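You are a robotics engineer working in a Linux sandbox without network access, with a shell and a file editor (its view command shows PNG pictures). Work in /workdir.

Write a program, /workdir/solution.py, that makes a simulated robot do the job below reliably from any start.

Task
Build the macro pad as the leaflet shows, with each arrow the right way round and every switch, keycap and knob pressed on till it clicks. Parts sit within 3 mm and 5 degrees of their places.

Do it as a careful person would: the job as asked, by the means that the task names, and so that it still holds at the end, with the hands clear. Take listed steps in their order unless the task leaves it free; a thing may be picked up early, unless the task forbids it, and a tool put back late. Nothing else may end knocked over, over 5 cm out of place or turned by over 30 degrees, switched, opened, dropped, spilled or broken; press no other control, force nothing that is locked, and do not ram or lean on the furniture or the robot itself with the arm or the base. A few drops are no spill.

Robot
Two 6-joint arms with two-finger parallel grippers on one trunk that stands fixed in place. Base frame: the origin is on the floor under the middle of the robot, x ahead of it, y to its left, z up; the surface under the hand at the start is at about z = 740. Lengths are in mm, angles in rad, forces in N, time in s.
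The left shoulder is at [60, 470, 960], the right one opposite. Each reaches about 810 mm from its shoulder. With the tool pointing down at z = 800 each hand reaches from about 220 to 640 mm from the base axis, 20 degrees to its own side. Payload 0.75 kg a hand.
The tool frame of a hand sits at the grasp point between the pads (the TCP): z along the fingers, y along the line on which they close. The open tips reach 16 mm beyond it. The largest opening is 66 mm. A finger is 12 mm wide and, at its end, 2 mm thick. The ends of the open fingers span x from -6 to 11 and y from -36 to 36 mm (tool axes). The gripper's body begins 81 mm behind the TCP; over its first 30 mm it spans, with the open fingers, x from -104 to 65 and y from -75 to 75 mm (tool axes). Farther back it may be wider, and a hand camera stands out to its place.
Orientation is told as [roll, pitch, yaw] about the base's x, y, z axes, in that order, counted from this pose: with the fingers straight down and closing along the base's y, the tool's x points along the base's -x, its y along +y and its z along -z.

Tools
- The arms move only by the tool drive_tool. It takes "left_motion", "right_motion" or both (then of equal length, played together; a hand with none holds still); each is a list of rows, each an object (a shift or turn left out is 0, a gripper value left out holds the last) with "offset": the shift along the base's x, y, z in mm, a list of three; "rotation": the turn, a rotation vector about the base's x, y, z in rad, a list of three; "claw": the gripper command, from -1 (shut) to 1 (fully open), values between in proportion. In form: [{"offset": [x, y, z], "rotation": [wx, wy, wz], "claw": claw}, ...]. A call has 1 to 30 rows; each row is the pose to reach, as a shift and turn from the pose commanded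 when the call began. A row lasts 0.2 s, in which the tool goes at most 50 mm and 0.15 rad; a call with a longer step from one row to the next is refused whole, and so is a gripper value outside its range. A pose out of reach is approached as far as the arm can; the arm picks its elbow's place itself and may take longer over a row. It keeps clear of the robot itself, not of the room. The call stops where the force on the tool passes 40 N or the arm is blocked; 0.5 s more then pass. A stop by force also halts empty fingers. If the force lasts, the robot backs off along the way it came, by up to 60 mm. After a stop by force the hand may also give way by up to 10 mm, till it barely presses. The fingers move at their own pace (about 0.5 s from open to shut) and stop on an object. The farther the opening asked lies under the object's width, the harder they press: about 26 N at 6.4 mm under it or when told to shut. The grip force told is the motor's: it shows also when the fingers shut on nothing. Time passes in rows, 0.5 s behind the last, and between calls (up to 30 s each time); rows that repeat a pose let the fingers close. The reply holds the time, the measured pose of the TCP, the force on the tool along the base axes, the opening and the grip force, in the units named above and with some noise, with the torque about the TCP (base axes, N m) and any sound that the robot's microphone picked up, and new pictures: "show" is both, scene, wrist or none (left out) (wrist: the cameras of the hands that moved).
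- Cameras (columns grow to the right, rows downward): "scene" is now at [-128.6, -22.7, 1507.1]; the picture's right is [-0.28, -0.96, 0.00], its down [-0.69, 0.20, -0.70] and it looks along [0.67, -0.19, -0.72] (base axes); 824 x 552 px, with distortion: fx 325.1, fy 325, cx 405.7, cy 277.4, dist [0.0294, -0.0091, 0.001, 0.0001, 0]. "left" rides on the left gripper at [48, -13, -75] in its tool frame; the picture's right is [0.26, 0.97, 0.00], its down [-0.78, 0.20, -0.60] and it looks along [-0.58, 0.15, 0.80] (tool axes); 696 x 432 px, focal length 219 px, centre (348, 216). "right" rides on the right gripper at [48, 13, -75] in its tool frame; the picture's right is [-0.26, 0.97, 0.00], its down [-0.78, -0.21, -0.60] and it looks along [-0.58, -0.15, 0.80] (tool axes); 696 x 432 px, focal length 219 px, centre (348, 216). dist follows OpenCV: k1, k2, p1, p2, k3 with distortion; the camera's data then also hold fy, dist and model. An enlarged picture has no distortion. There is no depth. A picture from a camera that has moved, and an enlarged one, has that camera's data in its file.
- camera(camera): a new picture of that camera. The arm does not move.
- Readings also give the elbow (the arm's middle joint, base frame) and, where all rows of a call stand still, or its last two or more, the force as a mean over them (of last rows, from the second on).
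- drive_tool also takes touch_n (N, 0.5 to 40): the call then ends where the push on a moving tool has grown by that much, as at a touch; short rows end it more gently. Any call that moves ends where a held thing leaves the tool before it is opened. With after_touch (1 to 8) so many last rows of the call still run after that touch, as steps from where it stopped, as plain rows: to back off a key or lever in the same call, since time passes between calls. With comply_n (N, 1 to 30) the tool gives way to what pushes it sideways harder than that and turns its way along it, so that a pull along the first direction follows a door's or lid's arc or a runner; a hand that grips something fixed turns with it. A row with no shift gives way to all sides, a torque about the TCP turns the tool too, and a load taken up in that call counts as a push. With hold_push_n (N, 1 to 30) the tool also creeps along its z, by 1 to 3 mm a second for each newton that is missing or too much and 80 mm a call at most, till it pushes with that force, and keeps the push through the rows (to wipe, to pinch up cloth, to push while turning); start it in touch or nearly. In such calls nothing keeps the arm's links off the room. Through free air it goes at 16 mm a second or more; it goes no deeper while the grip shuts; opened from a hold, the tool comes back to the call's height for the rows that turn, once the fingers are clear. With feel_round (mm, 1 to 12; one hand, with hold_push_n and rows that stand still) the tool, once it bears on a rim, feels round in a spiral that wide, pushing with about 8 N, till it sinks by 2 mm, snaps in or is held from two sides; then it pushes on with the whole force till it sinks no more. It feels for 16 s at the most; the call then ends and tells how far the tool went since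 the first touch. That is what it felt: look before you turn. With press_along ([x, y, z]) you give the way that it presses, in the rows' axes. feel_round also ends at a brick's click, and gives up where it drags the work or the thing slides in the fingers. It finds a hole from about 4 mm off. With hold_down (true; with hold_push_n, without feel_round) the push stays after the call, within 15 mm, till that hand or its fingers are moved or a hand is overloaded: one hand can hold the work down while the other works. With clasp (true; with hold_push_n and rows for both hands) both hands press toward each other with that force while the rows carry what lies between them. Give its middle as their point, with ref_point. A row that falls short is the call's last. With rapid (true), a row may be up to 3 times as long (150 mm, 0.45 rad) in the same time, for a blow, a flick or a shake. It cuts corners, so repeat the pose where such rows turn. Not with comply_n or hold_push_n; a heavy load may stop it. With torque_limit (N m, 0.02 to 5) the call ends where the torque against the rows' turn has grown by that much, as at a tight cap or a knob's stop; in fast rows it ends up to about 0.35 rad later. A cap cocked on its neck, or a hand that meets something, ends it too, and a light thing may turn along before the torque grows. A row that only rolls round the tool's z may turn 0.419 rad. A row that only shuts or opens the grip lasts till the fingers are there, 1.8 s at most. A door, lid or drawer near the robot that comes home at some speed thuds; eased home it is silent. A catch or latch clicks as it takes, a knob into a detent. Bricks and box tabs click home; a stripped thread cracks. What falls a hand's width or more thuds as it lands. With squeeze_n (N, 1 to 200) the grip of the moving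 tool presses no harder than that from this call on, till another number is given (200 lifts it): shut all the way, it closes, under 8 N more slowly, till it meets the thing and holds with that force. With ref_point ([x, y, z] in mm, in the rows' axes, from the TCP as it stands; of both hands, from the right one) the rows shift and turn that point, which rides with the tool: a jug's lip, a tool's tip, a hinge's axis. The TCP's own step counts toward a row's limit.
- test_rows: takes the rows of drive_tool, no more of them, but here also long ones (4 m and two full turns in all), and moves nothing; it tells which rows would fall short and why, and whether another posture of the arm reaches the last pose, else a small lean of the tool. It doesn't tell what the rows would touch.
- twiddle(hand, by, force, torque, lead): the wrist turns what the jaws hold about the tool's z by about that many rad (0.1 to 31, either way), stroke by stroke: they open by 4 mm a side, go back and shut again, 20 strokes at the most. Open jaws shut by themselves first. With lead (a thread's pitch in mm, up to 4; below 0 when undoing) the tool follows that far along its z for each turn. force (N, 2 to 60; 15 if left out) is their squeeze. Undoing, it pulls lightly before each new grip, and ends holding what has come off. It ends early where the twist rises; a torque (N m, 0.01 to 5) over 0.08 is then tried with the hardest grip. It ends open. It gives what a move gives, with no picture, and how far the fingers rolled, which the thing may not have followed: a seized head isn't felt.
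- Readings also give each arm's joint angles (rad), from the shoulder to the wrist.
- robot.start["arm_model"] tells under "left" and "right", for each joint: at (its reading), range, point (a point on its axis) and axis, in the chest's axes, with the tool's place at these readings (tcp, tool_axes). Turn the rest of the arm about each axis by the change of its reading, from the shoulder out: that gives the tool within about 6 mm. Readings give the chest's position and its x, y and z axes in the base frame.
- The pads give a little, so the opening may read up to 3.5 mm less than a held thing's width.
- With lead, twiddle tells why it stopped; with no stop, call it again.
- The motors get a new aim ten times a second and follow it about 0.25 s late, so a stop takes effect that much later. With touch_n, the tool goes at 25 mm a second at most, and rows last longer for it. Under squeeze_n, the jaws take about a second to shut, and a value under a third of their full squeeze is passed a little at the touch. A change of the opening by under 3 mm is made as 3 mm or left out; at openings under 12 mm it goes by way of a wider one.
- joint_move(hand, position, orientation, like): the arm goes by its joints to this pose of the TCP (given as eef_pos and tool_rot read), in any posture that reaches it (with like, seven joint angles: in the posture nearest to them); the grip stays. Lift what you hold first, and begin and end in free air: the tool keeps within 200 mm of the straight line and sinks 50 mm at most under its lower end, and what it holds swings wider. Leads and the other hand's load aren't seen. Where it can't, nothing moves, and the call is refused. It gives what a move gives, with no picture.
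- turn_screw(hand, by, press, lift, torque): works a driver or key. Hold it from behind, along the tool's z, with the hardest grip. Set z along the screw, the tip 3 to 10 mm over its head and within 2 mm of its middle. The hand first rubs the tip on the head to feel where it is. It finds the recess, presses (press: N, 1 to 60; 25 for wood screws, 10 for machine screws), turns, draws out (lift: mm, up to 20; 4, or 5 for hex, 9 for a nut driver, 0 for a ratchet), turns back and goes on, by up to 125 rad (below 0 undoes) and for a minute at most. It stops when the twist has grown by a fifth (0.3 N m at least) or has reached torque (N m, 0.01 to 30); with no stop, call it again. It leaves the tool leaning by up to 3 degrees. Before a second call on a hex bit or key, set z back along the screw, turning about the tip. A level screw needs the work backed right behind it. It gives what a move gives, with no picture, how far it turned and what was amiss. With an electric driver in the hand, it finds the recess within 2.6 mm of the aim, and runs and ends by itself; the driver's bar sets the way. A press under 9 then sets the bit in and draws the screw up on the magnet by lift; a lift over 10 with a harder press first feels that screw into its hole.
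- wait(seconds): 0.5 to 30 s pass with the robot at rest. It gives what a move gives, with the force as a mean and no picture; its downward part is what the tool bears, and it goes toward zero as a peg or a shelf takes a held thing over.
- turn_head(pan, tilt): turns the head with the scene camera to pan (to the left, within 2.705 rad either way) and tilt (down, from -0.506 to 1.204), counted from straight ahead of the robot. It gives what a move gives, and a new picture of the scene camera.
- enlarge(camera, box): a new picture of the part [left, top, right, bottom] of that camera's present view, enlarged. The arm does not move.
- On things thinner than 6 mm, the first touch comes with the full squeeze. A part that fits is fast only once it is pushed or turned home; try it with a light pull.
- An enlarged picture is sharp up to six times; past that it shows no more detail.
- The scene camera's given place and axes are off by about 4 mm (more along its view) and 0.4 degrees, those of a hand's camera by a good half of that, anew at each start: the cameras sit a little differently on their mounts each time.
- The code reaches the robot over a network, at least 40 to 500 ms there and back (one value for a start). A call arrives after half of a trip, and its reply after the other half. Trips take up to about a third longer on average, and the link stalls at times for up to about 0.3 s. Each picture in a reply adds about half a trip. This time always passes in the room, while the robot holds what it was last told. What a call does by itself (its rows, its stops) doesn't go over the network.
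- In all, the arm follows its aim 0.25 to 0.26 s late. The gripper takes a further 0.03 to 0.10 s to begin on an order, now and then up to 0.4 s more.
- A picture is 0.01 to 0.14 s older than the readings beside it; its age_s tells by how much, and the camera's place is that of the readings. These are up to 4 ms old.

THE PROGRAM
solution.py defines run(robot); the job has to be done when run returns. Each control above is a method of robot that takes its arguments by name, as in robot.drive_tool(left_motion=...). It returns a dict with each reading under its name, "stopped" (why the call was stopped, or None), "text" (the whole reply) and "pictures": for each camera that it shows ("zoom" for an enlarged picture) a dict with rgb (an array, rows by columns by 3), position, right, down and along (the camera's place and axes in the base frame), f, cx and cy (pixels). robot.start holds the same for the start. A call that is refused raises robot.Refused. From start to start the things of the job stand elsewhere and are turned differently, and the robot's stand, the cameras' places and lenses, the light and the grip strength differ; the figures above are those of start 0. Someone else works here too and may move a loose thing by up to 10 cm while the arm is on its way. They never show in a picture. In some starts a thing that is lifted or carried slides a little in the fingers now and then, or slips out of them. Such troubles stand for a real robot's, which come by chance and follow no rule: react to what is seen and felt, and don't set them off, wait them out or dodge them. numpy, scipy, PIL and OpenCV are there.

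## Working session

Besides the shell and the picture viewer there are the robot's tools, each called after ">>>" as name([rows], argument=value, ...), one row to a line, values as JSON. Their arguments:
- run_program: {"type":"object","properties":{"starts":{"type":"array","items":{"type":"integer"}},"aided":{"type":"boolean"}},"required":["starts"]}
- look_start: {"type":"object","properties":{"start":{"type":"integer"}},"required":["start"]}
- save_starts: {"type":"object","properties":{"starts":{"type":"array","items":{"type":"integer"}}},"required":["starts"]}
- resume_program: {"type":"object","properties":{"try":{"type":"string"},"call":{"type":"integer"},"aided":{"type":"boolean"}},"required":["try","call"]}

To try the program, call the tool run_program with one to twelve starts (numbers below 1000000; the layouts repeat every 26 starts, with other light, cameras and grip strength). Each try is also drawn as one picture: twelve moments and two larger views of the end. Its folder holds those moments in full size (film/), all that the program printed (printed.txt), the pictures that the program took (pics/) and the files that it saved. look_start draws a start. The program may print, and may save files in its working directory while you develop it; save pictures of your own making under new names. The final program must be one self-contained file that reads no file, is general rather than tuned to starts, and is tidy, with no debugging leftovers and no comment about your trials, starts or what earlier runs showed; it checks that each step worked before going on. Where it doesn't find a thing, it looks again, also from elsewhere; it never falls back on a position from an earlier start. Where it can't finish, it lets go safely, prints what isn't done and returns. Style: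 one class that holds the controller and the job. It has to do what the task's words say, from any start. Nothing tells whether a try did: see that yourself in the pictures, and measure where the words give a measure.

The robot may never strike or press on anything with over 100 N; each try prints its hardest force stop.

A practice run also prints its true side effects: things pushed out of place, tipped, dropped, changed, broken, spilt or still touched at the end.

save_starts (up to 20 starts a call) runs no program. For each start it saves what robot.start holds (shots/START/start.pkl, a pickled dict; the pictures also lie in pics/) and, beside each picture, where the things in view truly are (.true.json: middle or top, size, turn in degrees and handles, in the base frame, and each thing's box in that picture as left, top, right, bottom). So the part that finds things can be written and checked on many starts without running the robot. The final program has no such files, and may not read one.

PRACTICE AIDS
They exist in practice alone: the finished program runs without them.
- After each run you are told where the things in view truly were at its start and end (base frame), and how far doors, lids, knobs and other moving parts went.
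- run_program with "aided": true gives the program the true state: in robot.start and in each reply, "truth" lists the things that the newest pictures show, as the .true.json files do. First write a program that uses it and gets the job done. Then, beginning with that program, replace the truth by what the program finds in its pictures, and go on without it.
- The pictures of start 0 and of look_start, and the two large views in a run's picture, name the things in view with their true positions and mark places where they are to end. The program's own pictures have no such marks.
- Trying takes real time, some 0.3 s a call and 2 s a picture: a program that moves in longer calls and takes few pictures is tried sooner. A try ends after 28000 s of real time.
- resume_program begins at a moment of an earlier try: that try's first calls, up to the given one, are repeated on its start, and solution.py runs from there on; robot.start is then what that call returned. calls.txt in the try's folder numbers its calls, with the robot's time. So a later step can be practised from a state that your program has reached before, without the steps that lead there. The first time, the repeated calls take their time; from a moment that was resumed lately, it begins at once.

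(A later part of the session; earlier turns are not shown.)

```bash
cd /workdir && cat src/o_job.py
```

```text
    # ------------------------------------------------------------ handling

    def take(self, thing, way):
        """Grips a thing in the planned way; gives False if a close look shows that the plan needs making anew."""
        hand, planned = way.hand, thing.frame @ way.grasp
        opening = self.opening_for(thing, planned, way.width)
        self.failed_grasps.append(planned)
        self.fly(hand, raised(planned, 28), opening)
        self.failed_grasps.pop()
        self.sight(hand, thing)
        goal = thing.frame @ way.grasp
        change = gap(planned, goal)
        if self.check_laid(hand, thing) or norm(change[:3]) > 9 or norm(change[3:]) > 0.15:
            return False
        self.failed_grasps.append(goal)
        self.settle(hand, raised(goal, 14), (2.2, 2.2, 2.5), 3, 8)
        self.settle(hand, goal, (1.2, 2.0, 1.1), 4, 14)
        self.grip(hand, 0)
        if not thing.least < hand.opening < way.width + 1.2:
            self.grip(hand, opening if hand.opening > 4 else 0)
            raise Mishap(f"the fingers have missed the {thing.name}")
        self.failed_grasps.pop()
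        off = gap(np.eye(4), inverse(goal) @ self.tool(hand))
        hand.hold = hand.first_hold = inverse(way.grasp @ pose(off[:3] * [1, 0, 1], off[3:] * [0, 1, 0]))
        hand.load, hand.setbacks, thing.frame, thing.presses, self.snapped = thing, 0, None, 0, False
        return True

    def let_go(self, hand):
        """Eases off, opens a little and draws back upward; gives the pose that the part was left in."""
        thing, tool = hand.load, self.tool(hand)
        self.drive(hand, [hand.angles] * 2)
        hand.load = None
        self.grip(hand, min(hand.opening + (5 if thing.lean else 9), 66))
        self.travel(hand, raised(tool, 3), raised(tool, 28))
        return tool @ hand.hold

    def put_down(self, hand, spot=None):
        """Leaves what a hand holds on a spot of the bench, or else wherever that is easy."""
        tool = (self.free_spot(hand) if spot is None else spot) @ inverse(hand.hold)
        self.fly(hand, raised(tool, 16))
        if spot is not None and self.see_load(hand):
            tool = spot @ inverse(hand.hold)
        self.travel(hand, *[raised(tool, height) for height in (12, 8, 5, 2, 0, -1.2)])
        self.leave_on_bench(hand)

    def leave_on_bench(self, hand):
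        thing = hand.load
        left = self.let_go(hand)
        self.believe(thing, flat(*middle_of(thing, left)[:2], TABLE, yaw_of(left)), [2, 2, 0.2, 0.002, 0.002, 0.04])

    def shift(self, thing, way):
        """Moves a part to a free spot of the bench."""
        if way.cost >= OUT_OF_REACH:
            self.station = None
            raise Mishap(f"the {thing.name} is out of reach")
        if self.take(thing, way):
            if way.rough:
                self.upset.add(thing.name)
            self.put_down(way.hand, way.stop)

    def move_pad(self, way):
        """Clears the way and slides the pad to its station, leaning on it as hard as the bench holds it back."""
        passage = [Record(frame=frames[0], boxes=self.pad.boxes[:2]) for frames in self.passage(way.stop[None])]
        loose, near = self.in_the_way(way.stop[None])
        for thing in itertools.compress(loose, near[0]):
            onward = self.seat_costs(thing, (way.stop @ thing.seat)[None])[0]
            self.shift(thing, self.best_way(thing, onward, passage))
        if self.in_the_way(way.stop[None])[1].any() or not self.take(self.pad, way):
            return
        hand, shift = way.hand, gap(passage[0].frame, way.stop)
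        pull = SLIDING_FORCE * shift[:3] / norm(shift * [1, 1, 0, 0, 0, 40])
        stops = [self.bearing(hand, step.frame @ inverse(hand.hold), pull) for step in passage[1:]]
        self.drive(hand, stops + stops[-1:] * 2, pace=12)
        self.leave_on_bench(hand)
        self.loosen(self.pad, [5, 5, 0, 0, 0, 0.1])
        self.sight(hand, self.pad)
        self.station = self.pad.frame

    def seat_for(self, hand):
        """The pose on its seat that suits a held part best, in the pad's frame, and what it costs."""
        thing = hand.load
        seats = np.array([thing.seat @ flat(0, 0, 0, 2 * np.pi * turn / thing.symmetry) for turn in range(thing.symmetry)])
        tools = self.pad.frame @ seats @ inverse(hand.hold)
        cost = 1.5 * strain(hand.arm, tools, thing.lean, 0.5) + self.neighbour_costs(thing, tools)
        return seats[cost.argmin()], cost.min()

    def blind_share(self, hand, tool):
        """How much of the pad's rim a hand's camera could not see from a pose, past the fingers and their load."""
        view = Record(frame=tool @ hand.mount, f=hand.lens.f, middle=hand.lens.middle, rgb=hand.lens.rgb)
        corners = apply(self.pad.frame, rectangle(132, 64, CASE_RIM))
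        rim = np.linspace(corners, np.roll(corners, 1, 0), 8, endpoint=False).reshape(-1, 3)
        screens = placed(finger_solids(hand.opening, 0.8), tool) + placed(hand.load.shape.solids, tool @ hand.hold)
        return np.mean(hidden(rim, view.frame[:3, 3], screens) | ~inside(view, project(view, rim)))

    def hover(self, hand, height, aside=0.0):
        """Holds a part over its seat, or about so far beside it, and measures both; gives the seat's pose."""
        offsets = [(0, 0), (0, 1), (0, -1)] + list(itertools.product((-0.8, 0.8), (-0.8, 0, 0.8)))
        for _ in range(3):
            seat, cost = self.seat_for(hand)
            if cost >= OUT_OF_REACH:
                raise Mishap(f"the seat of the {hand.load.name} is out of reach")
            posts = np.array([seat @ flat(x * aside, y * aside, height) @ inverse(hand.hold) for x, y in offsets])
            blind = np.array([self.blind_share(hand, tool) for tool in self.pad.frame @ posts])
            post = posts[np.argmin(strain(hand.arm, self.pad.frame @ posts, 0, 0.5) + 15 * blind ** 2 + norm(offsets))]
            goal, hold = self.pad.frame @ post, hand.hold
            self.fly(hand, goal)
            if not self.see_load(hand):
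                raise Mishap(f"the {hand.load.name} sits badly in the fingers")
            self.sight(hand, self.pad)
            change = gap(goal @ hand.hold, self.pad.frame @ post @ hold)
            if norm(change[:3]) < 9 and norm(change[3:]) < 0.1:
                break
        return self.pad.frame @ seat

    def height_over(self, hand, seat):
        return (self.tool(hand) @ hand.hold - seat)[2, 3]

    def lay_in(self, hand):
        """Lowers the board into the case; the plate, which has less play, is led into a corner of the case first."""
        def tipped(short, height, share):
            share *= thing is self.plate
            turn = share * np.array([-0.115 * side, -0.052, 0])
            return seat @ pose((share * short, -share * side * short, height), turn) @ inverse(hand.hold)

        thing, seat = hand.load, self.hover(hand, 42, 62)
        side, rim = np.sign(apply(inverse(seat), hand.arm.shoulder)[1]), CASE_RIM - thing.seat[2, 3]
        self.fly(hand, tipped(1.6, 24, 1))
        self.see_load(hand)
        self.settle(hand, tipped(1.6, rim + 1.6, 1), (0.9, 0.9, 1.3), 3, 8)
        way = [tipped(short, rim + 0.3, 1) for short in (1.6, 0.9, 0.2, -0.5, -1.2, -1.2, -1.2)]
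        way += [tipped(-1.2, share * (rim + 1.8) - 1.5, share) for share in np.r_[np.linspace(0.9, 0, 10), 0, 0]]
        self.drive(hand, [self.angles_for(hand, tool) for tool in way])
        self.believe(thing, self.let_go(hand), [1, 1, 2, 0.04, 0.03, 0.02])
        self.sight(hand, thing)
        self.check_laid(hand, thing)

    def check_laid(self, hand, thing):
        """Counts the board or the plate in if a close look shows all its corners at their places."""
        def offset():
            return np.abs(apply(inverse(self.pad.frame @ thing.seat) @ thing.frame, corners) - corners).max()

        corners = rectangle(124, 56, 0)
        if thing is self.remaining()[0] and not thing.lean and self.pad.frame is not None and offset() < 9:
            self.sight(hand, self.pad)
            if offset() < 2.8:
                self.count_in(thing)
        return thing.seated

    def count_in(self, thing):
        """From now on the part is a piece of the pad."""
        thing.seated, thing.standing, thing.frame, self.snapped = True, False, None, False
        self.pad.shape = combined([(self.pad.shape, np.eye(4)), (thing.shape, thing.seat)])
        self.pad.boxes = np.r_[self.pad.boxes, thing.boxes + np.r_[thing.seat[:3, 3], 0, 0, 0, 0]]
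        if thing is self.plate:
            self.pad.grasps, self.pad.width, self.pad.least = thing.seat @ thing.grasps, thing.width, thing.least

    def feel_in(self, hand, seat):
        """Tips the part, sets it on the rim of its seat, slides it till its low side catches, and rights it."""
        thing, inward = hand.load, unit((hand.arm.shoulder - seat[:3, 3]) * [1, 1, 0])
        low = inward if thing.kind == "knob" else unit(seat[:3, :2] @ np.where(inward @ seat[:3, :2] < 0, -1, 1))
        sense = 1 if thing.kind == "switch" else -1
        weight, push = -5 * UP, sense * (2.2 * low + 1.2 * inward)

        def tipped(short, height, share=1.0):
            step = np.r_[(thing.drop + height) * UP - short * sense * low, share * thing.lean * np.cross(UP, low)]
            return moved(seat, step) @ inverse(hand.hold)

        self.settle(hand, tipped(2.3, 3.5), (0.9, 0.9, 1.5), 3, 10)
        self.drive(hand, [self.bearing(hand, tipped(2.3, height), share * weight)
                          for height, share in ((2, 0), (0.5, 0), (0, 0.3), (0, 0.7), (0, 1), (0, 1), (0, 1))])
        self.drive(hand, [self.bearing(hand, tipped(2.3 * max(1 - 1.6 * share, 0), 0), weight + share * push)
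                          for share in np.r_[np.linspace(0.08, 1, 13), 1, 1]])
        self.drive(hand, [self.bearing(hand, tipped(0, -share, 1 - share), weight + min(2 - 1.6 * share, 1) * push)
                          for share in np.r_[np.linspace(0.15, 1, 7), 1, 1]])

    def follow_down(self, hand, seat):
        """Follows a part straight down as long as it sinks freely; gives how high it then stands."""
        upright = moved(seat, (self.tool(hand) @ hand.hold - seat)[:3, 3] * [1, 1, 0]) @ inverse(hand.hold)
        last = np.inf
        while 2.5 < (height := self.height_over(hand, seat)) < last - 1:
            depths, last = np.linspace(height, max(height - 4, 0.5), 3), height
            self.drive(hand, [self.bearing(hand, raised(upright, depth), -2 * UP) for depth in np.r_[depths, depths[[-1, -1]]]])
        return height

    def press(self, hand, forces):
        """Pushes straight down, harder and harder, till something snaps."""
        start = self.tool(hand)
        for force in forces:
            if not self.snapped:
                self.drive(hand, [self.bearing(hand, raised(start, (self.tool(hand) - start)[2, 3]), -force * UP)] * 4)

    def stands_on_seat(self, thing, frame):
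        """Whether a switch or a knob has sunk onto its seat, where it would jam if it were pulled off again."""
        if thing.kind not in ("switch", "knob") or self.pad.frame is None:
            return False
        offset = inverse(self.pad.frame @ thing.seat) @ frame
        return norm(offset[:2, 3]) < 6 and offset[2, 3] < 0.55 * thing.drop and tilt_of(offset) < 0.35

    def press_home(self, thing):
        """Pushes with the shut fingertips on a part that stands on its seat."""
        seat, top = self.pad.frame @ thing.seat, thing.shape.corners[:, 2].max()
        way = self.way_of(thing, self.reach_costs(thing.grasps, seat[None])[0] + (TILTS / 0.2) ** 2, 0)
        hand, tip = way.hand, apply(way.grasp, (3.5 - np.clip(40 * way.grasp[2, 0], -4.9, 4.9), 0, FINGERTIP))
        touch = thing.seat @ moved(way.grasp, (top + 1) * UP - tip)
        self.fly(hand, raised(self.pad.frame @ touch, 20), 0)
        self.sight(hand, self.pad)
        goal = self.pad.frame @ touch
        self.settle(hand, raised(goal, 6), (1.5, 1.5, 2.5), 3, 12)
        self.drive(hand, [self.bearing(hand, raised(goal, height), -force * UP)
                          for height, force in ((4, 0), (2, 0), (0, 0), (-1, 1), (-3, 2), (-3, 2), (-3, 2))])
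        self.press(hand, (9, 16, 22, 27))
        thing.presses += 1
        thing.standing = thing.presses < 3 and (self.tool(hand) - goal)[2, 3] > -5
        if self.snapped:
            self.count_in(thing)
        self.drive(hand, [hand.angles] * 2)
        self.travel(hand, raised(self.tool(hand), 25))
        if not thing.seated:
            raise Mishap(f"the {thing.name} does not snap")

    def leave_on_seat(self, hand):
        """Lets go of a part that has snapped on or stands on its seat, and tells if it did."""
        thing = hand.load
        if self.snapped and not thing.seated:
            self.count_in(thing)
        thing.standing = not thing.seated and self.stands_on_seat(thing, self.tool(hand) @ hand.hold)
        if thing.seated or thing.standing:
            self.let_go(hand)
        return hand.load is None

    def snap_on(self, hand):
        thing = hand.load
        for _ in range(3):
            seat = self.hover(hand, thing.drop + 20)
            self.feel_in(hand, seat)
            if self.follow_down(hand, seat) < 7:
                self.press(hand, (7, 14) if thing.kind == "knob" else (7, 14, 20))
            if self.leave_on_seat(hand):
                return
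            self.drive(hand, [hand.angles] * 2)
            self.travel(hand, raised(self.tool(hand), thing.drop + 4))
        hand.setbacks += 1
        raise Mishap(f"the {thing.name} does not find its seat")

    # ------------------------------------------------------------ the job

    def prepare(self):
        """Finds the things, and has each hand look at the large ones to learn how its readings are off."""
        for hand in self.hands:
            self.reset_aim(hand)
        self.survey()
        large = sorted((thing for thing in self.lying() if not thing.lean), key=lambda thing: thing is not self.plate)
        for hand in self.hands[::-1]:
            seen = []
            for index, thing in enumerate(large):
                outward = (thing.frame[:3, 3] - hand.arm.shoulder) * [1, 1, 0]
                place = hand.arm.shoulder + outward * min(1, (500, 550, 520)[index] / norm(outward))
                yaw = np.arctan2(outward[1], outward[0]) + (0, 0.7, -0.7)[index]
                self.fly(hand, flat(*place[:2], TABLE + (130, 100, 110)[index], yaw) @ pose(turn=(0, -0.15 * index, 0)) @ DOWNWARD, 66)
                if index == 0:
                    self.find_fingers(hand)
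                if self.locate(self.look(hand, apply(thing.frame, thing.shape.corners), 45 if index == 0 else 25), thing):
                    seen.append(thing)
        self.survey(seen)
        self.fixtures = self.clutter > 0
        self.met = {thing.name for thing in self.things if thing.lean} - {thing.name for thing in self.missing()}

    def build_in(self, hand):
        if hand.load.lean:
            self.snap_on(hand)
        else:
            self.lay_in(hand)
            self.station = None
            self.survey()

    def find(self, parts):
        """Gives those of some parts whose places are known, after a search for the pad and for any that is missing."""
        for everywhere in (False, True):
            for thing in {thing.name: thing for thing in [self.pad] + parts if thing in self.missing()}.values():
                if self.overview is not None:
                    self.search_for(thing, everywhere)
            found = [thing for thing in parts if thing not in self.missing()]
            self.overview = None
            if found and self.pad.frame is not None:
                return found
            if not everywhere:
                self.survey()
        for thing in self.things:
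            thing.misses = thing.misses[-2:]
        raise Mishap(f"the {(self.pad if found else parts[0]).name} is not to be seen")

    def advance(self, thing):
        """Does the next thing that brings a part nearer to its seat."""
        if thing.standing or thing.presses < 3 and self.stands_on_seat(thing, thing.frame):
            thing.standing, thing.frame = True, None
            return self.press_home(thing)
        if thing.lean and thing.name in self.upset and not thing.checked:
            if not self.inspect(thing, middle_of(thing, thing.frame)):
                raise Mishap(f"the {thing.name} is not where it was")
            return
        way = self.best_way(thing, self.onward_costs(thing))
        direct = way.stop is None and not way.rough and way.cost < OUT_OF_REACH
        unsettled = self.station is None or norm(gap(self.station, self.pad.frame) * [1, 1, 0, 0, 0, 120]) > 15
        if unsettled and not self.astray(thing) and (thing.lean or not direct or way.cost > 1.5 * DETOUR):
            slide = self.best_station()
            if slide.cost < self.station_costs(self.pad.frame[None])[0]:
                return self.move_pad(slide)
            self.station = self.pad.frame
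        if not direct:
            self.shift(thing, way)
        elif self.take(thing, way):
            self.build_in(way.hand)

    def draw_back(self, hand):
        if hand.load is self.pad:
            self.let_go(hand)
        if hand.load is not None and hand.load.lean:
            self.leave_on_seat(hand)
        if hand.load is not None and not self.holds(hand):
            self.upset.add(hand.load.name)
            hand.load = None
        if not hand.parked:
            self.travel(hand, self.tool(hand), raised(self.tool(hand), 30))
            self.reset_aim(hand)

    def recover(self, parts):
        """Draws the hands back, takes a fresh look, and goes on with what a hand still holds."""
        for hand in self.hands:
            self.draw_back(hand)
        self.survey()
        for hand in self.hands:
            if hand.load is not None:
                hand.setbacks += 1
                if hand.setbacks == 1 and hand.load in parts and self.pad.frame is not None and self.seat_for(hand)[1] < 15:
                    self.build_in(hand)
                else:
                    self.put_down(hand)

    def build(self):
        """Works through the leaflet's steps, and gives up after too much effort without progress."""
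        efforts, ready, shaken, thing = Counter(), False, False, self.pad
        while self.remaining() and efforts[len(self.remaining())] < 60:
            parts = next(parts for parts in ([part for part in step if not part.seated] for step in self.steps) if parts)
            efforts[len(self.remaining())] += 1
            try:
                if shaken:
                    self.recover(parts)
                    shaken = False
                elif not ready:
                    self.prepare()
                    ready = True
                else:
                    thing = self.next_part(self.find(parts))
                    self.advance(thing)
            except (Mishap, self.robot.Refused, ValueError, cv2.error) as mishap:
                print(f"Trouble: {mishap}")
                efforts[len(self.remaining())] += 3
                self.upset.add(thing.name)
                shaken = True

    def finish(self):
        """Puts down what the hands still hold, takes them away, and tells what is not done."""
        for hand in self.hands:
            with contextlib.suppress(Mishap, self.robot.Refused):
                if hand.load is not None:
                    self.draw_back(hand)
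                if hand.load is not None:
                    self.put_down(hand)
            with contextlib.suppress(Mishap, self.robot.Refused):
                self.park(hand)
        left = ", ".join(thing.name for thing in self.remaining())
        print(f"Not built in: {left}" if left else "The macro pad is built.")

    def run(self):
        try:
            self.build()
        finally:
            self.finish()
```

```bash
cd /workdir && cat xp.py
```

```text
import pickle, base64, time, json
np.set_printoptions(precision=2,suppress=True,linewidth=170)
def deg(g): return np.r_[g[:3],np.degrees(g[3:])].round(1)
import sys,types;_m=types.ModuleType("padmod");_m.Record=Record;Record.__module__="padmod";sys.modules["padmod"]=_m
LOG=[]
def log(*a): LOG.append(' '.join(str(x) for x in a));open('log.txt','a').write(LOG[-1]+'\n')
class Spy:
    def __init__(s,robot,n=0): s.r=robot;s.start=robot.start;s.Refused=robot.Refused;s.n=n;s.last=robot.start;s.t0=time.time();s.truth=None
    def __getattr__(s,name):
        def f(**kw):
            r=getattr(s.r,name)(**kw);s.n+=1
            if 'time_s' in r: s.last=r
            if r.get('truth'): s.truth=r['truth'];open('truth.jsonl','a').write(json.dumps([s.n,r['truth']])+'\n')
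            extra=[x for x in r['text'].split('\n') if x.strip() and not x.startswith(('left_','right_','time_s','chest','head pan','left joints','right joints','stops so far'))]
            if r.get('stopped') or (extra and name in('drive_tool','joint_move')): log('   !!',s.n,r.get('stopped'),' '.join(extra)[:260])
            return r
        return f
class XP(MacroPadBuilder):
    STOP=None
    def at(s): return f"[{s.robot.n} {s.robot.last['time_s']:.0f}s]"
    def checkpoint(s):
        r=s.robot;s.robot=None;s.calls=r.n;pickle.dump(s.__dict__,open(f'ck_{r.n:04d}.ck','wb'));s.robot=r
    def match_in(s,view,shape,frame,doubt):
        f=super().match_in(view,shape,frame,doubt)
        log('     fit',s.robot.n,len(shape.corners),round(f.score,2),f.count,deg(gap(frame,f.frame)),'sd',deg(np.sqrt(np.diag(doubt))))
        img=np.ascontiguousarray(view.rgb).copy();p=edge_points(view,shape,f.frame,6)
        for u in project(view,apply(f.frame,p.local)): cv2.circle(img,(int(u[0]*16),int(u[1]*16)),14,(0,255,255),-1,cv2.LINE_AA,4)
        s.k=s.k+1 if getattr(s,'kn',0)==s.robot.n else 0;s.kn=s.robot.n
        cv2.imwrite(f'fit_{s.robot.n:04d}_{s.k}.jpg',img[...,::-1],[1,75])
        open('fits.jsonl','a').write(json.dumps([s.robot.n,len(shape.corners),f.score,(inverse(view.frame)@f.frame).round(5).tolist(),view.frame.round(5).tolist()])+'\n')
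        return f
    def scene_view(s):
        v=super().scene_view();cv2.imwrite(f'scene_{s.robot.n:04d}.jpg',v.rgb[...,::-1],[1,94,cv2.IMWRITE_JPEG_SAMPLING_FACTOR,cv2.IMWRITE_JPEG_SAMPLING_FACTOR_444]);pickle.dump((v.frame,v.f,v.middle),open(f'scene_{s.robot.n:04d}.pkl','wb'));return v
    def adopt(s,view,things,sightings):
        log('   adopt',things[0].name,len(things),[(round(f.score,2),*f.frame[:2,3].round().tolist()) for f in sightings[:len(things)+1]]);super().adopt(view,things,sightings)
    def survey(s,*a):
        super().survey(*a);log(s.at(),'survey missing',[t.name for t in s.missing()])
    def find_fingers(s,h):
        r=super().find_fingers(h);log('   fingers',r,h.mount[:3,3]-h.told_mount[:3,3]);return r
    def prepare(s):
        super().prepare()
        for h in s.hands: log('   errors',np.degrees(s.errors[h.slot][:8]).round(1),s.errors[h.slot][8].round(1))
    def drive(s,h,stops,opening=None,**kw):
        try: super().drive(h,stops,opening,**kw)
        finally:
            ref=getattr(s,'ref',None)
            if getattr(s,'lay',None) is not None and s.pad.frame is not None: ref=s.pad.frame@s.lay.seat
            if ref is not None and h.load is not None: log('      rel',s.robot.n,deg(gap(np.eye(4),inverse(ref)@s.tool(h)@h.hold)),'F',h.force,'o',h.opening)
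            else: log('      drv',s.robot.n,deg(gap(s.true_tool(h,h.plan)[0],s.tool(h))),'F',h.force,'o',h.opening)
    def take(s,t,w):
        T=t.frame@w.grasp
        log(s.at(),'take',t.name,w.hand.name,'ROUGH' if w.rough else '','tool tilt',round(np.pi-tilt_of(T),2),'lean',round(T[2,1],2),'cost',round(w.cost,1),'at',t.frame[:3,3].round(),round(np.degrees(yaw_of(t.frame))),'tilt',round(np.degrees(tilt_of(t.frame))),'stop',None if w.stop is None else (w.stop[:2,3].round(),round(np.degrees(yaw_of(w.stop)))))
        return super().take(t,w)
    def true_of(s,t,p):
        c=[x for x in s.robot.truth or [] if {'switch':'key switch','cap':t.name+' keycap','knob':t.name+' knob'}.get(t.kind,t.kind) in x['name']]
        c=min(c,key=lambda x:norm(np.array(x['centre'][:2])-p[:2]),default=None)
        return c and (c['centre'],c.get('tilt'),c.get('yaw'))
    def spot(s,t,place,ways):
        V,F=super().spot(t,place,ways)
        log('     spot',s.robot.n,t.name,place.round(),[(round(f.score,2),f.count,round(np.degrees(tilt_of(f.frame))),'R' if f.resting else '',middle_of(t,f.frame).round().tolist()) for f in F[:3]])
        for v in V:
            pickle.dump(dict(jpg=cv2.imencode('.png',v.rgb)[1],frame=v.frame,f=v.f,middle=v.middle,screens=v.screens,known=v.known,name=t.name,kind=t.kind,place=place,true=s.true_of(t,place),found=[f.frame for f in F]),open(f'insp_{s.robot.n:04d}.pkl','wb'))
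        return V,F
    def inspect(s,t,place):
        r=super().inspect(t,place)
        log(s.at(),'inspect',t.name,place.round(),r,r and (middle_of(t,t.frame).round().tolist(),round(np.degrees(tilt_of(t.frame)))),'true',s.true_of(t,middle_of(t,t.frame) if r else place))
        return r
    def free_spot(s,h):
        f=super().free_spot(h);log(s.at(),'free spot',f[:3,3].round(),'tilt',round(np.degrees(tilt_of(f))));return f
    def see_load(s,h):
        first=h.first_hold;r=super().see_load(h);log('    load',deg(gap(first,h.hold)),'SLID' if h.first_hold is not first else '','' if r else 'BAD');return r
    def feel_in(s,h,seat,*a):
        T=seat@inverse(h.hold);log(s.at(),'feel',h.load.name,'span',round(norm(wrist_of(h.arm,T))),'q',s.angles_for(h,T),'tilt',round(np.pi-tilt_of(T),2),a);s.ref=seat
        s.tries=getattr(s,'tries',[])+[h.load.kind[0]]
        return super().feel_in(h,seat,*a)
    def let_go(s,h):
        s.ref=None;return super().let_go(h)
    def hover(s,h,*a):
        s.ref=None;return super().hover(h,*a)
    def press(s,h,forces):
        super().press(h,forces);log(s.at(),'pressed',h.load and h.load.name,s.snapped);s.tries=getattr(s,'tries',[])+[('+' if s.snapped else '-') if h.load else ('!' if s.snapped else '?')]
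    def check_laid(s,h,t):
        if t.lean or t is s.pad: return super().check_laid(h,t)
        f=t.frame;r=super().check_laid(h,t);g=deg(gap(np.eye(4),inverse(s.pad.frame@t.seat)@f))
        if norm(g[:3])<20: log(s.at(),'laid',t.name,g,r);s.tries=getattr(s,'tries',[])+[t.kind[0].upper()+('+' if r else '-')]
        return r
    def lay_in(s,h):
        s.lay=h.load
        try: super().lay_in(h)
        finally: s.lay=None
    def recover(s,parts):
        log(s.at(),'RECOVER')
        try: return super().recover(parts)
        except Mishap as m: log(s.at(),'MISHAP',m);raise
    def best_station(s):
        t=time.process_time();w=super().best_station();log(s.at(),'station',round(w.cost,1),'stay',s.station_costs(s.pad.frame[None]).round(1),'pad',s.pad.frame[:2,3].round(),round(np.degrees(yaw_of(s.pad.frame))),'cpu',round(time.process_time()-t));return w
    def advance(s,parts):
        s.checkpoint()
        if s.STOP and s.STOP(): raise StopIteration
        try: return super().advance(parts)
        except Mishap as m: log(s.at(),'MISHAP',m);raise
        except (ValueError,cv2.error):
            import traceback;log(traceback.format_exc());raise
def run(robot):
    s=globals().get('XQ',XP)(Spy(robot))
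    for blob in globals().get('BLOBS',[]):
        if robot.start['time_s']>0: s.__dict__=pickle.loads(base64.b64decode(blob));s.robot=Spy(robot,s.calls);s.read(robot.start);s.prepare=lambda:None;s.checkpoint=lambda:None
    try: s.run()
    except StopIteration: pass
    except Exception:
        import traceback;print(traceback.format_exc()[-900:])
    print(''.join(getattr(s,'tries',[])),'real',round(time.time()-s.robot.t0))
```

>>> run_program(starts=[105,109,113,107,108,118,120,123], aided=true)

```text
start 105: the program ran to its end; ended at 1112 s after 507 calls; force stops 0; side effects: none; picture: runs/041_start105/film.png
truly, at the start (base frame, mm): macro pad case middle [466.0, 1.0, 750.0], turned -103.0 degrees; keypad circuit board middle [450.0, 195.0, 764.0], turned 175.0 degrees; switch plate middle [310.0, -56.0, 756.0], turned -80.0 degrees; key switch middle [398.0, 220.0, 748.0], turned -111.0 degrees; red keycap middle [595.0, -95.0, 746.0], turned -78.0 degrees; key switch middle [398.0, 169.0, 748.0], turned -102.0 degrees; orange keycap middle [439.0, -133.0, 746.0], turned 65.0 degrees; yellow keycap middle [534.0, -134.0, 746.0], turned -127.0 degrees; key switch middle [447.0, 159.0, 748.0], turned -102.0 degrees; green keycap middle [482.0, -155.0, 746.0], turned 82.0 degrees; blue keycap middle [430.0, -197.0, 746.0], turned -130.0 degrees; key switch middle [496.0, 148.0, 748.0], turned -102.0 degrees; purple keycap middle [468.0, -238.0, 746.0], turned 141.0 degrees; gold knob middle [552.0, 70.0, 748.0], turned 70.0 degrees; silver knob middle [555.0, -88.0, 748.0], turned -60.0 degrees; plate rest middle [310.0, -56.0, 747.0], turned -80.0 degrees
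truly, at the end (base frame, mm): macro pad case middle [397.0, -14.0, 750.0], turned -84.0 degrees; keypad circuit board middle [399.0, -14.0, 761.0], turned -84.0 degrees; switch plate middle [399.0, -14.0, 756.0], turned -84.0 degrees; key switch middle [384.0, 6.0, 762.0], turned -86.0 degrees; red keycap middle [408.0, 33.0, 769.0], turned -174.0 degrees; key switch middle [413.0, -17.0, 762.0], turned -175.0 degrees; orange keycap middle [411.0, 8.0, 769.0], turned -85.0 degrees; key switch middle [386.0, -19.0, 762.0], turned 96.0 degrees; yellow keycap middle [413.0, -17.0, 769.0], turned -84.0 degrees; key switch middle [381.0, 30.0, 762.0], turned -175.0 degrees; green keycap middle [381.0, 30.0, 769.0], turned -85.0 degrees; blue keycap middle [384.0, 6.0, 769.0], turned -86.0 degrees; key switch middle [408.0, 33.0, 762.0], turned -176.0 degrees; purple keycap middle [386.0, -19.0, 769.0], turned -85.0 degrees; gold knob middle [416.0, -53.0, 769.0], turned 101.0 degrees; silver knob middle [390.0, -55.0, 769.0], turned 13.0 degrees
Trouble: the plate has slipped out
Trouble: the switch has slipped out
Trouble: the red has slipped out
Trouble: the silver has slipped out
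The macro pad is built.
B+(plate drop)P+s+s+s+s+s+(switch drop)s+c+c+c+c+c+(cap drop)c+k+(knob drop)k+ real 1599

start 109: the program ran to its end; ended at 1940 s after 817 calls; force stops 0; side effects: none; picture: runs/041_start109/film.png
truly, at the start (base frame, mm): macro pad case middle [550.0, 64.0, 750.0], turned -84.0 degrees; keypad circuit board middle [336.0, 143.0, 757.0], turned -111.0 degrees; switch plate middle [304.0, -51.0, 756.0], turned -85.0 degrees; key switch middle [420.0, 270.0, 748.0], turned -100.0 degrees; red keycap middle [472.0, 21.0, 746.0], turned 58.0 degrees; key switch middle [442.0, 66.0, 748.0], turned -75.0 degrees; orange keycap middle [574.0, -42.0, 746.0], turned 167.0 degrees; key switch middle [418.0, 233.0, 748.0], turned -86.0 degrees; yellow keycap middle [565.0, -97.0, 746.0], turned -141.0 degrees; key switch middle [553.0, 199.0, 748.0], turned -93.0 degrees; green keycap middle [461.0, -76.0, 746.0], turned 138.0 degrees; key switch middle [469.0, 260.0, 748.0], turned -114.0 degrees; blue keycap middle [460.0, -174.0, 746.0], turned -170.0 degrees; key switch middle [473.0, 172.0, 748.0], turned -60.0 degrees; purple keycap middle [403.0, -80.0, 746.0], turned 129.0 degrees; gold knob middle [590.0, 212.0, 748.0], turned -32.0 degrees
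truly, at the end (base frame, mm): macro pad case middle [461.0, 148.0, 750.0], turned 16.0 degrees; keypad circuit board middle [461.0, 150.0, 761.0], turned 16.0 degrees; switch plate middle [461.0, 150.0, 756.0], turned 16.0 degrees; key switch middle [420.0, 124.0, 762.0], turned -74.0 degrees; red keycap middle [413.0, 150.0, 769.0], turned 106.0 degrees; key switch middle [413.0, 150.0, 762.0], turned 15.0 degrees; orange keycap middle [437.0, 157.0, 769.0], turned 16.0 degrees; key switch middle [461.0, 164.0, 762.0], turned -165.0 degrees; yellow keycap middle [461.0, 164.0, 769.0], turned -75.0 degrees; key switch middle [469.0, 138.0, 762.0], turned -165.0 degrees; green keycap middle [420.0, 124.0, 769.0], turned 15.0 degrees; key switch middle [444.0, 131.0, 762.0], turned 16.0 degrees; blue keycap middle [444.0, 131.0, 769.0], turned 15.0 degrees; key switch middle [437.0, 157.0, 762.0], turned -74.0 degrees; purple keycap middle [469.0, 138.0, 769.0], turned 15.0 degrees; gold knob middle [496.0, 174.0, 769.0], turned 73.0 degrees
Trouble: the case is not where it was
Trouble: the case is not where it was
Trouble: the plate has slipped out
Trouble: the switch has slipped out
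Trouble: the case is not where it was
Trouble: the blue has slipped out
Trouble: the gold does not find its seat
Trouble: the gold does not find its seat
Trouble: the silver has slipped out
The macro pad is built.
B-B-B-B-B+(plate drop)P+s+s+s+s+(switch drop)ss+c+(cap drop)c-c+c+c+c+c+kkkkkkkk+(knob drop)! real 2802

start 113: the program ran to its end; ended at 1323 s after 640 calls; force stops 0; side effects: none; picture: runs/041_start113/film.png
truly, at the start (base frame, mm): macro pad case middle [521.0, -11.0, 750.0], turned 76.0 degrees; keypad circuit board middle [366.0, 130.0, 762.0], turned -26.0 degrees; switch plate middle [330.0, -85.0, 756.0], turned -90.0 degrees; red keycap middle [418.0, -52.0, 746.0], turned -71.0 degrees; key switch middle [378.0, 92.0, 748.0], turned -93.0 degrees; orange keycap middle [477.0, -134.0, 746.0], turned -162.0 degrees; key switch middle [430.0, 142.0, 748.0], turned -92.0 degrees; yellow keycap middle [476.0, -222.0, 746.0], turned 152.0 degrees; key switch middle [428.0, 92.0, 748.0], turned -92.0 degrees; green keycap middle [384.0, 34.0, 746.0], turned 142.0 degrees; key switch middle [596.0, 184.0, 748.0], turned -97.0 degrees; blue keycap middle [523.0, -164.0, 746.0], turned -73.0 degrees; key switch middle [541.0, 151.0, 748.0], turned -55.0 degrees; purple keycap middle [322.0, -200.0, 746.0], turned -121.0 degrees; gold knob middle [586.0, 107.0, 748.0], turned 170.0 degrees; silver knob middle [626.0, -147.0, 748.0], turned -97.0 degrees
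truly, at the end (base frame, mm): macro pad case middle [416.0, 207.0, 750.0], turned 131.0 degrees; keypad circuit board middle [414.0, 205.0, 761.0], turned 131.0 degrees; switch plate middle [414.0, 205.0, 756.0], turned 131.0 degrees; red keycap middle [434.0, 162.0, 769.0], turned -140.0 degrees; key switch middle [438.0, 198.0, 762.0], turned -49.0 degrees; orange keycap middle [417.0, 181.0, 769.0], turned 131.0 degrees; key switch middle [454.0, 179.0, 762.0], turned -139.0 degrees; yellow keycap middle [401.0, 200.0, 769.0], turned 131.0 degrees; key switch middle [401.0, 200.0, 762.0], turned -139.0 degrees; green keycap middle [454.0, 179.0, 769.0], turned 130.0 degrees; key switch middle [417.0, 181.0, 762.0], turned 42.0 degrees; blue keycap middle [438.0, 198.0, 769.0], turned 131.0 degrees; key switch middle [434.0, 162.0, 762.0], turned 44.0 degrees; purple keycap middle [422.0, 217.0, 769.0], turned 131.0 degrees; gold knob middle [378.0, 227.0, 769.0], turned -12.0 degrees; silver knob middle [398.0, 245.0, 769.0], turned 123.0 degrees
Trouble: the plate has slipped out
Trouble: stopped in row 19 (left hand): the held thing left the tool; the commanded pose is now the measured one
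Trouble: the switch has slipped out
Trouble: the switch is not where it was
Trouble: the blue has slipped out
Trouble: the silver has slipped out
The macro pad is built.
B+(plate drop)P+s+s+(switch drop)s+s+s+s+c+(cap drop)c+c+c+c+c+k+(knob drop)k+ real 1849

start 107: the program ran to its end; ended at 1871 s after 733 calls; force stops 0; side effects: none; picture: runs/041_start107/film.png
truly, at the start (base frame, mm): macro pad case middle [451.0, -55.0, 750.0], turned 2.0 degrees; keypad circuit board middle [492.0, 64.0, 765.0], turned 92.0 degrees; switch plate middle [327.0, -243.0, 756.0], turned -101.0 degrees; key switch middle [416.0, 123.0, 748.0], turned -60.0 degrees; red keycap middle [416.0, -219.0, 746.0], turned -33.0 degrees; key switch middle [405.0, 42.0, 748.0], turned -57.0 degrees; orange keycap middle [622.0, -237.0, 746.0], turned 37.0 degrees; key switch middle [470.0, 85.0, 748.0], turned -90.0 degrees; yellow keycap middle [569.0, -237.0, 746.0], turned 39.0 degrees; key switch middle [470.0, 35.0, 748.0], turned -90.0 degrees; green keycap middle [557.0, -138.0, 746.0], turned 64.0 degrees; blue keycap middle [495.0, -317.0, 746.0], turned -57.0 degrees; purple keycap middle [405.0, -261.0, 746.0], turned -74.0 degrees; gold knob middle [558.0, 107.0, 748.0], turned 108.0 degrees; silver knob middle [474.0, -191.0, 748.0], turned -56.0 degrees; plate rest middle [327.0, -243.0, 747.0], turned -101.0 degrees
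truly, at the end (base frame, mm): macro pad case middle [446.0, -45.0, 750.0], turned 9.0 degrees; keypad circuit board middle [446.0, -43.0, 761.0], turned 9.0 degrees; switch plate middle [446.0, -43.0, 756.0], turned 9.0 degrees; key switch middle [402.0, -63.0, 762.0], turned -170.0 degrees; red keycap middle [398.0, -37.0, 769.0], turned -82.0 degrees; key switch middle [452.0, -56.0, 762.0], turned -82.0 degrees; orange keycap middle [423.0, -33.0, 769.0], turned 8.0 degrees; key switch middle [448.0, -29.0, 762.0], turned -172.0 degrees; yellow keycap middle [448.0, -29.0, 769.0], turned 98.0 degrees; key switch middle [423.0, -33.0, 762.0], turned -82.0 degrees; green keycap middle [402.0, -63.0, 769.0], turned 8.0 degrees; blue keycap middle [427.0, -60.0, 769.0], turned 8.0 degrees; purple keycap middle [452.0, -56.0, 769.0], turned 7.0 degrees; gold knob middle [483.0, -24.0, 769.0], turned -1.0 degrees; silver knob middle [487.0, -51.0, 769.0], turned -48.0 degrees; green plug middle [297.0, -394.0, 748.0], turned 90.0 degrees
Trouble: the board has slipped out
Trouble: the switch has slipped out
Trouble: the yellow has slipped out
Trouble: the fingers have missed the yellow
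Trouble: the fingers have missed the yellow
Trouble: the fingers have missed the yellow
Trouble: the fingers have missed the yellow
Trouble: the fingers have missed the yellow
Trouble: the fingers have missed the yellow
Trouble: the fingers have missed the yellow
Trouble: stopped in row 3 (right hand): the held thing left the tool; the commanded pose is now the measured one
Trouble: the fingers have missed the yellow
Trouble: the gold has slipped out
The macro pad is built.
(board drop)B+P-P-P+s+s+s+s+(switch drop)s+s+c+c+c+c+c+(cap drop)c+k+(knob drop)! real 2654

start 108: the program ran to its end; ended at 1404 s after 611 calls; force stops 0; side effects: none; picture: runs/041_start108/film.png
truly, at the start (base frame, mm): macro pad case middle [519.0, 32.0, 750.0], turned -119.0 degrees; keypad circuit board middle [322.0, 157.0, 760.0], turned 77.0 degrees; switch plate middle [302.0, -92.0, 756.0], turned -101.0 degrees; key switch middle [436.0, 215.0, 748.0], turned -108.0 degrees; red keycap middle [499.0, -164.0, 746.0], turned -112.0 degrees; key switch middle [420.0, 13.0, 748.0], turned -86.0 degrees; orange keycap middle [404.0, -45.0, 746.0], turned 170.0 degrees; key switch middle [420.0, 123.0, 748.0], turned -113.0 degrees; yellow keycap middle [406.0, -171.0, 746.0], turned 9.0 degrees; key switch middle [464.0, 151.0, 748.0], turned -70.0 degrees; green keycap middle [497.0, -102.0, 746.0], turned -89.0 degrees; key switch middle [562.0, 199.0, 748.0], turned -68.0 degrees; blue keycap middle [470.0, -240.0, 746.0], turned -110.0 degrees; key switch middle [424.0, 88.0, 748.0], turned -84.0 degrees; purple keycap middle [377.0, -108.0, 746.0], turned 75.0 degrees; gold knob middle [562.0, 152.0, 748.0], turned -19.0 degrees
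truly, at the end (base frame, mm): macro pad case middle [391.0, 11.0, 750.0], turned -55.0 degrees; keypad circuit board middle [393.0, 13.0, 761.0], turned -55.0 degrees; switch plate middle [393.0, 13.0, 756.0], turned -55.0 degrees; key switch middle [355.0, 42.0, 762.0], turned -53.0 degrees; red keycap middle [377.0, 58.0, 769.0], turned -145.0 degrees; key switch middle [392.0, 38.0, 762.0], turned -56.0 degrees; orange keycap middle [392.0, 38.0, 769.0], turned -56.0 degrees; key switch middle [369.0, 22.0, 762.0], turned -146.0 degrees; yellow keycap middle [406.0, 17.0, 769.0], turned -56.0 degrees; key switch middle [377.0, 58.0, 762.0], turned -57.0 degrees; green keycap middle [355.0, 42.0, 769.0], turned -55.0 degrees; key switch middle [384.0, 2.0, 762.0], turned -145.0 degrees; blue keycap middle [369.0, 22.0, 769.0], turned -56.0 degrees; key switch middle [406.0, 17.0, 762.0], turned -145.0 degrees; purple keycap middle [384.0, 2.0, 769.0], turned -56.0 degrees; gold knob middle [427.0, -12.0, 769.0], turned -89.0 degrees
Trouble: the plate has slipped out
Trouble: the switch has slipped out
Trouble: the purple has slipped out
Trouble: the silver has slipped out
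Trouble: stopped in row 3 (right hand): the held thing left the tool; the commanded pose is now the measured one
The macro pad is built.
B+(plate drop)P+s+s+s+(switch drop)s+s+s+c+c+(cap drop)c+c+c+c+(knob drop)k+k+ real 1947

start 118: the program ran to its end; ended at 3384 s after 1141 calls; force stops 0; side effects: gpu leaflet was pushed out of place; picture: runs/041_start118/film.png
truly, at the start (base frame, mm): macro pad case middle [461.0, -18.0, 750.0], turned -84.0 degrees; keypad circuit board middle [578.0, -54.0, 749.0], turned 119.0 degrees; switch plate middle [309.0, -46.0, 756.0], turned -107.0 degrees; key switch middle [275.0, 133.0, 748.0], turned -58.0 degrees; red keycap middle [542.0, -102.0, 746.0], turned -97.0 degrees; key switch middle [408.0, 152.0, 748.0], turned -125.0 degrees; orange keycap middle [473.0, -161.0, 746.0], turned -41.0 degrees; key switch middle [490.0, 79.0, 748.0], turned -94.0 degrees; yellow keycap middle [512.0, -224.0, 746.0], turned 78.0 degrees; key switch middle [384.0, 76.0, 748.0], turned -97.0 degrees; green keycap middle [392.0, -161.0, 746.0], turned -123.0 degrees; key switch middle [401.0, 202.0, 748.0], turned -64.0 degrees; blue keycap middle [465.0, -242.0, 746.0], turned -73.0 degrees; key switch middle [524.0, 133.0, 748.0], turned -116.0 degrees; purple keycap middle [289.0, -197.0, 746.0], turned -106.0 degrees; gold knob middle [589.0, 126.0, 748.0], turned -29.0 degrees
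truly, at the end (base frame, mm): macro pad case middle [409.0, -23.0, 750.0], turned -64.0 degrees; keypad circuit board middle [364.0, 179.0, 750.0], turned 124.0 degrees; switch plate middle [363.0, 179.0, 754.0], turned 124.0 degrees; key switch middle [275.0, 133.0, 748.0], turned -58.0 degrees; red keycap middle [542.0, -102.0, 746.0], turned -97.0 degrees; key switch middle [378.0, 133.0, 749.0], turned -146.0 degrees; orange keycap middle [473.0, -161.0, 746.0], turned -41.0 degrees; key switch middle [448.0, 201.0, 748.0], turned 31.0 degrees; yellow keycap middle [512.0, -224.0, 746.0], turned 78.0 degrees; key switch middle [384.0, 76.0, 748.0], turned -97.0 degrees; green keycap middle [392.0, -161.0, 746.0], turned -123.0 degrees; key switch middle [401.0, 149.0, 747.0], turned 125.0 degrees; blue keycap middle [465.0, -242.0, 746.0], turned -73.0 degrees; key switch middle [524.0, 133.0, 748.0], turned -116.0 degrees; purple keycap middle [289.0, -197.0, 746.0], turned -106.0 degrees; gold knob middle [589.0, 126.0, 748.0], turned -29.0 degrees
Trouble: the board has slipped out
Trouble: the switch has slipped out
Trouble: the switch does not find its seat
Trouble: the switch does not find its seat
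Trouble: the case is not where it was
Trouble: the case is not where it was
Trouble: the case is not to be seen
Trouble: the case is not to be seen
Trouble: the case is not to be seen
Trouble: the case is not to be seen
Trouble: the case is not to be seen
Trouble: the case is not to be seen
Trouble: the case is not to be seen
Not built in: switch, switch, switch, switch, switch, orange, blue, red, green, yellow, purple, gold, silver
(board drop)B-B+P+(switch drop)s+ssssss real 4263

start 120: the program ran to its end; ended at 1438 s after 591 calls; force stops 0; side effects: none; picture: runs/041_start120/film.png
truly, at the start (base frame, mm): macro pad case middle [528.0, -6.0, 750.0], turned 4.0 degrees; keypad circuit board middle [565.0, 82.0, 749.0], turned -177.0 degrees; switch plate middle [315.0, -53.0, 756.0], turned -113.0 degrees; key switch middle [454.0, 72.0, 748.0], turned -127.0 degrees; red keycap middle [499.0, -83.0, 746.0], turned -24.0 degrees; key switch middle [420.0, 34.0, 748.0], turned -110.0 degrees; orange keycap middle [554.0, -156.0, 746.0], turned 180.0 degrees; key switch middle [476.0, 217.0, 748.0], turned -64.0 degrees; yellow keycap middle [451.0, -145.0, 746.0], turned -95.0 degrees; key switch middle [390.0, 138.0, 748.0], turned -95.0 degrees; green keycap middle [445.0, -97.0, 746.0], turned -111.0 degrees; key switch middle [469.0, 144.0, 748.0], turned -59.0 degrees; blue keycap middle [387.0, -192.0, 746.0], turned 96.0 degrees; key switch middle [520.0, 180.0, 748.0], turned -102.0 degrees; purple keycap middle [512.0, -182.0, 746.0], turned 137.0 degrees; gold knob middle [611.0, 125.0, 748.0], turned 4.0 degrees
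truly, at the end (base frame, mm): macro pad case middle [404.0, -9.0, 750.0], turned -110.0 degrees; keypad circuit board middle [406.0, -9.0, 761.0], turned -110.0 degrees; switch plate middle [406.0, -10.0, 756.0], turned -110.0 degrees; key switch middle [392.0, -8.0, 762.0], turned -20.0 degrees; red keycap middle [435.0, 29.0, 769.0], turned -111.0 degrees; key switch middle [426.0, 5.0, 762.0], turned -111.0 degrees; orange keycap middle [426.0, 5.0, 769.0], turned -111.0 degrees; key switch middle [418.0, -18.0, 762.0], turned 161.0 degrees; yellow keycap middle [418.0, -18.0, 769.0], turned -21.0 degrees; key switch middle [401.0, 15.0, 762.0], turned -110.0 degrees; green keycap middle [410.0, 38.0, 769.0], turned -111.0 degrees; key switch middle [435.0, 29.0, 762.0], turned -21.0 degrees; blue keycap middle [401.0, 15.0, 769.0], turned -111.0 degrees; key switch middle [410.0, 38.0, 762.0], turned -111.0 degrees; purple keycap middle [392.0, -8.0, 769.0], turned -111.0 degrees; gold knob middle [405.0, -52.0, 769.0], turned 8.0 degrees
Trouble: the switch is not where it was
Trouble: the plate has slipped out
Trouble: the switch has slipped out
Trouble: the green has slipped out
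Trouble: the hand does not get to its place
Trouble: the silver has slipped out
The macro pad is built.
B+(plate drop)P+s+s+s+s+(switch drop)s+s+c+c+c+(cap drop)c+c+c+(knob drop)k+k-! real 1943

start 123: the program ran to its end; ended at 1713 s after 753 calls; force stops 2, the hardest at 46 N; side effects: none; picture: runs/041_start123/film.png
truly, at the start (base frame, mm): macro pad case middle [479.0, -26.0, 750.0], turned 166.0 degrees; keypad circuit board middle [445.0, 152.0, 765.0], turned -106.0 degrees; switch plate middle [309.0, -83.0, 756.0], turned -93.0 degrees; key switch middle [414.0, 198.0, 748.0], turned -78.0 degrees; red keycap middle [434.0, -172.0, 746.0], turned -104.0 degrees; key switch middle [424.0, 149.0, 748.0], turned -78.0 degrees; orange keycap middle [530.0, -114.0, 746.0], turned -64.0 degrees; yellow keycap middle [493.0, -162.0, 746.0], turned -114.0 degrees; green keycap middle [429.0, -119.0, 746.0], turned -81.0 degrees; key switch middle [549.0, 184.0, 748.0], turned -96.0 degrees; blue keycap middle [479.0, -207.0, 746.0], turned 119.0 degrees; key switch middle [517.0, 68.0, 748.0], turned -121.0 degrees; purple keycap middle [432.0, -214.0, 746.0], turned 81.0 degrees; gold knob middle [571.0, 148.0, 748.0], turned -2.0 degrees; silver knob middle [537.0, -190.0, 748.0], turned 37.0 degrees; plate rest middle [309.0, -83.0, 747.0], turned -93.0 degrees
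truly, at the end (base frame, mm): macro pad case middle [481.0, -115.0, 750.0], turned 106.0 degrees; keypad circuit board middle [479.0, -116.0, 761.0], turned 106.0 degrees; switch plate middle [479.0, -116.0, 756.0], turned 107.0 degrees; key switch middle [479.0, -164.0, 762.0], turned -72.0 degrees; red keycap middle [479.0, -164.0, 769.0], turned 16.0 degrees; key switch middle [465.0, -116.0, 762.0], turned 16.0 degrees; orange keycap middle [472.0, -140.0, 769.0], turned 106.0 degrees; key switch middle [498.0, -132.0, 762.0], turned 18.0 degrees; yellow keycap middle [465.0, -116.0, 769.0], turned -73.0 degrees; key switch middle [472.0, -140.0, 762.0], turned -164.0 degrees; green keycap middle [505.0, -156.0, 769.0], turned 107.0 degrees; key switch middle [505.0, -156.0, 762.0], turned -70.0 degrees; blue keycap middle [498.0, -132.0, 769.0], turned 107.0 degrees; key switch middle [491.0, -108.0, 762.0], turned -164.0 degrees; purple keycap middle [491.0, -108.0, 769.0], turned 106.0 degrees; gold knob middle [455.0, -81.0, 769.0], turned 118.0 degrees
Trouble: the board has slipped out
Trouble: stopped in row 24 (right hand): the force on the tool passed its limit at 43 N (the readings are from after the stop); the commanded pose is now the measured one
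Trouble: the switch is not where it was
Trouble: the switch has slipped out
Trouble: stopped in row 5 (right hand): the force on the tool passed its limit at 46 N (the readings are from after the stop); the commanded pose is now the measured one
Trouble: the green has slipped out
Trouble: the gold has slipped out
The macro pad is built.
(board drop)B+P+s+s+s+s+(switch drop)s+s+c+c+c+c+c+(cap drop)c+(knob drop)kk-!k+ real 2390
```

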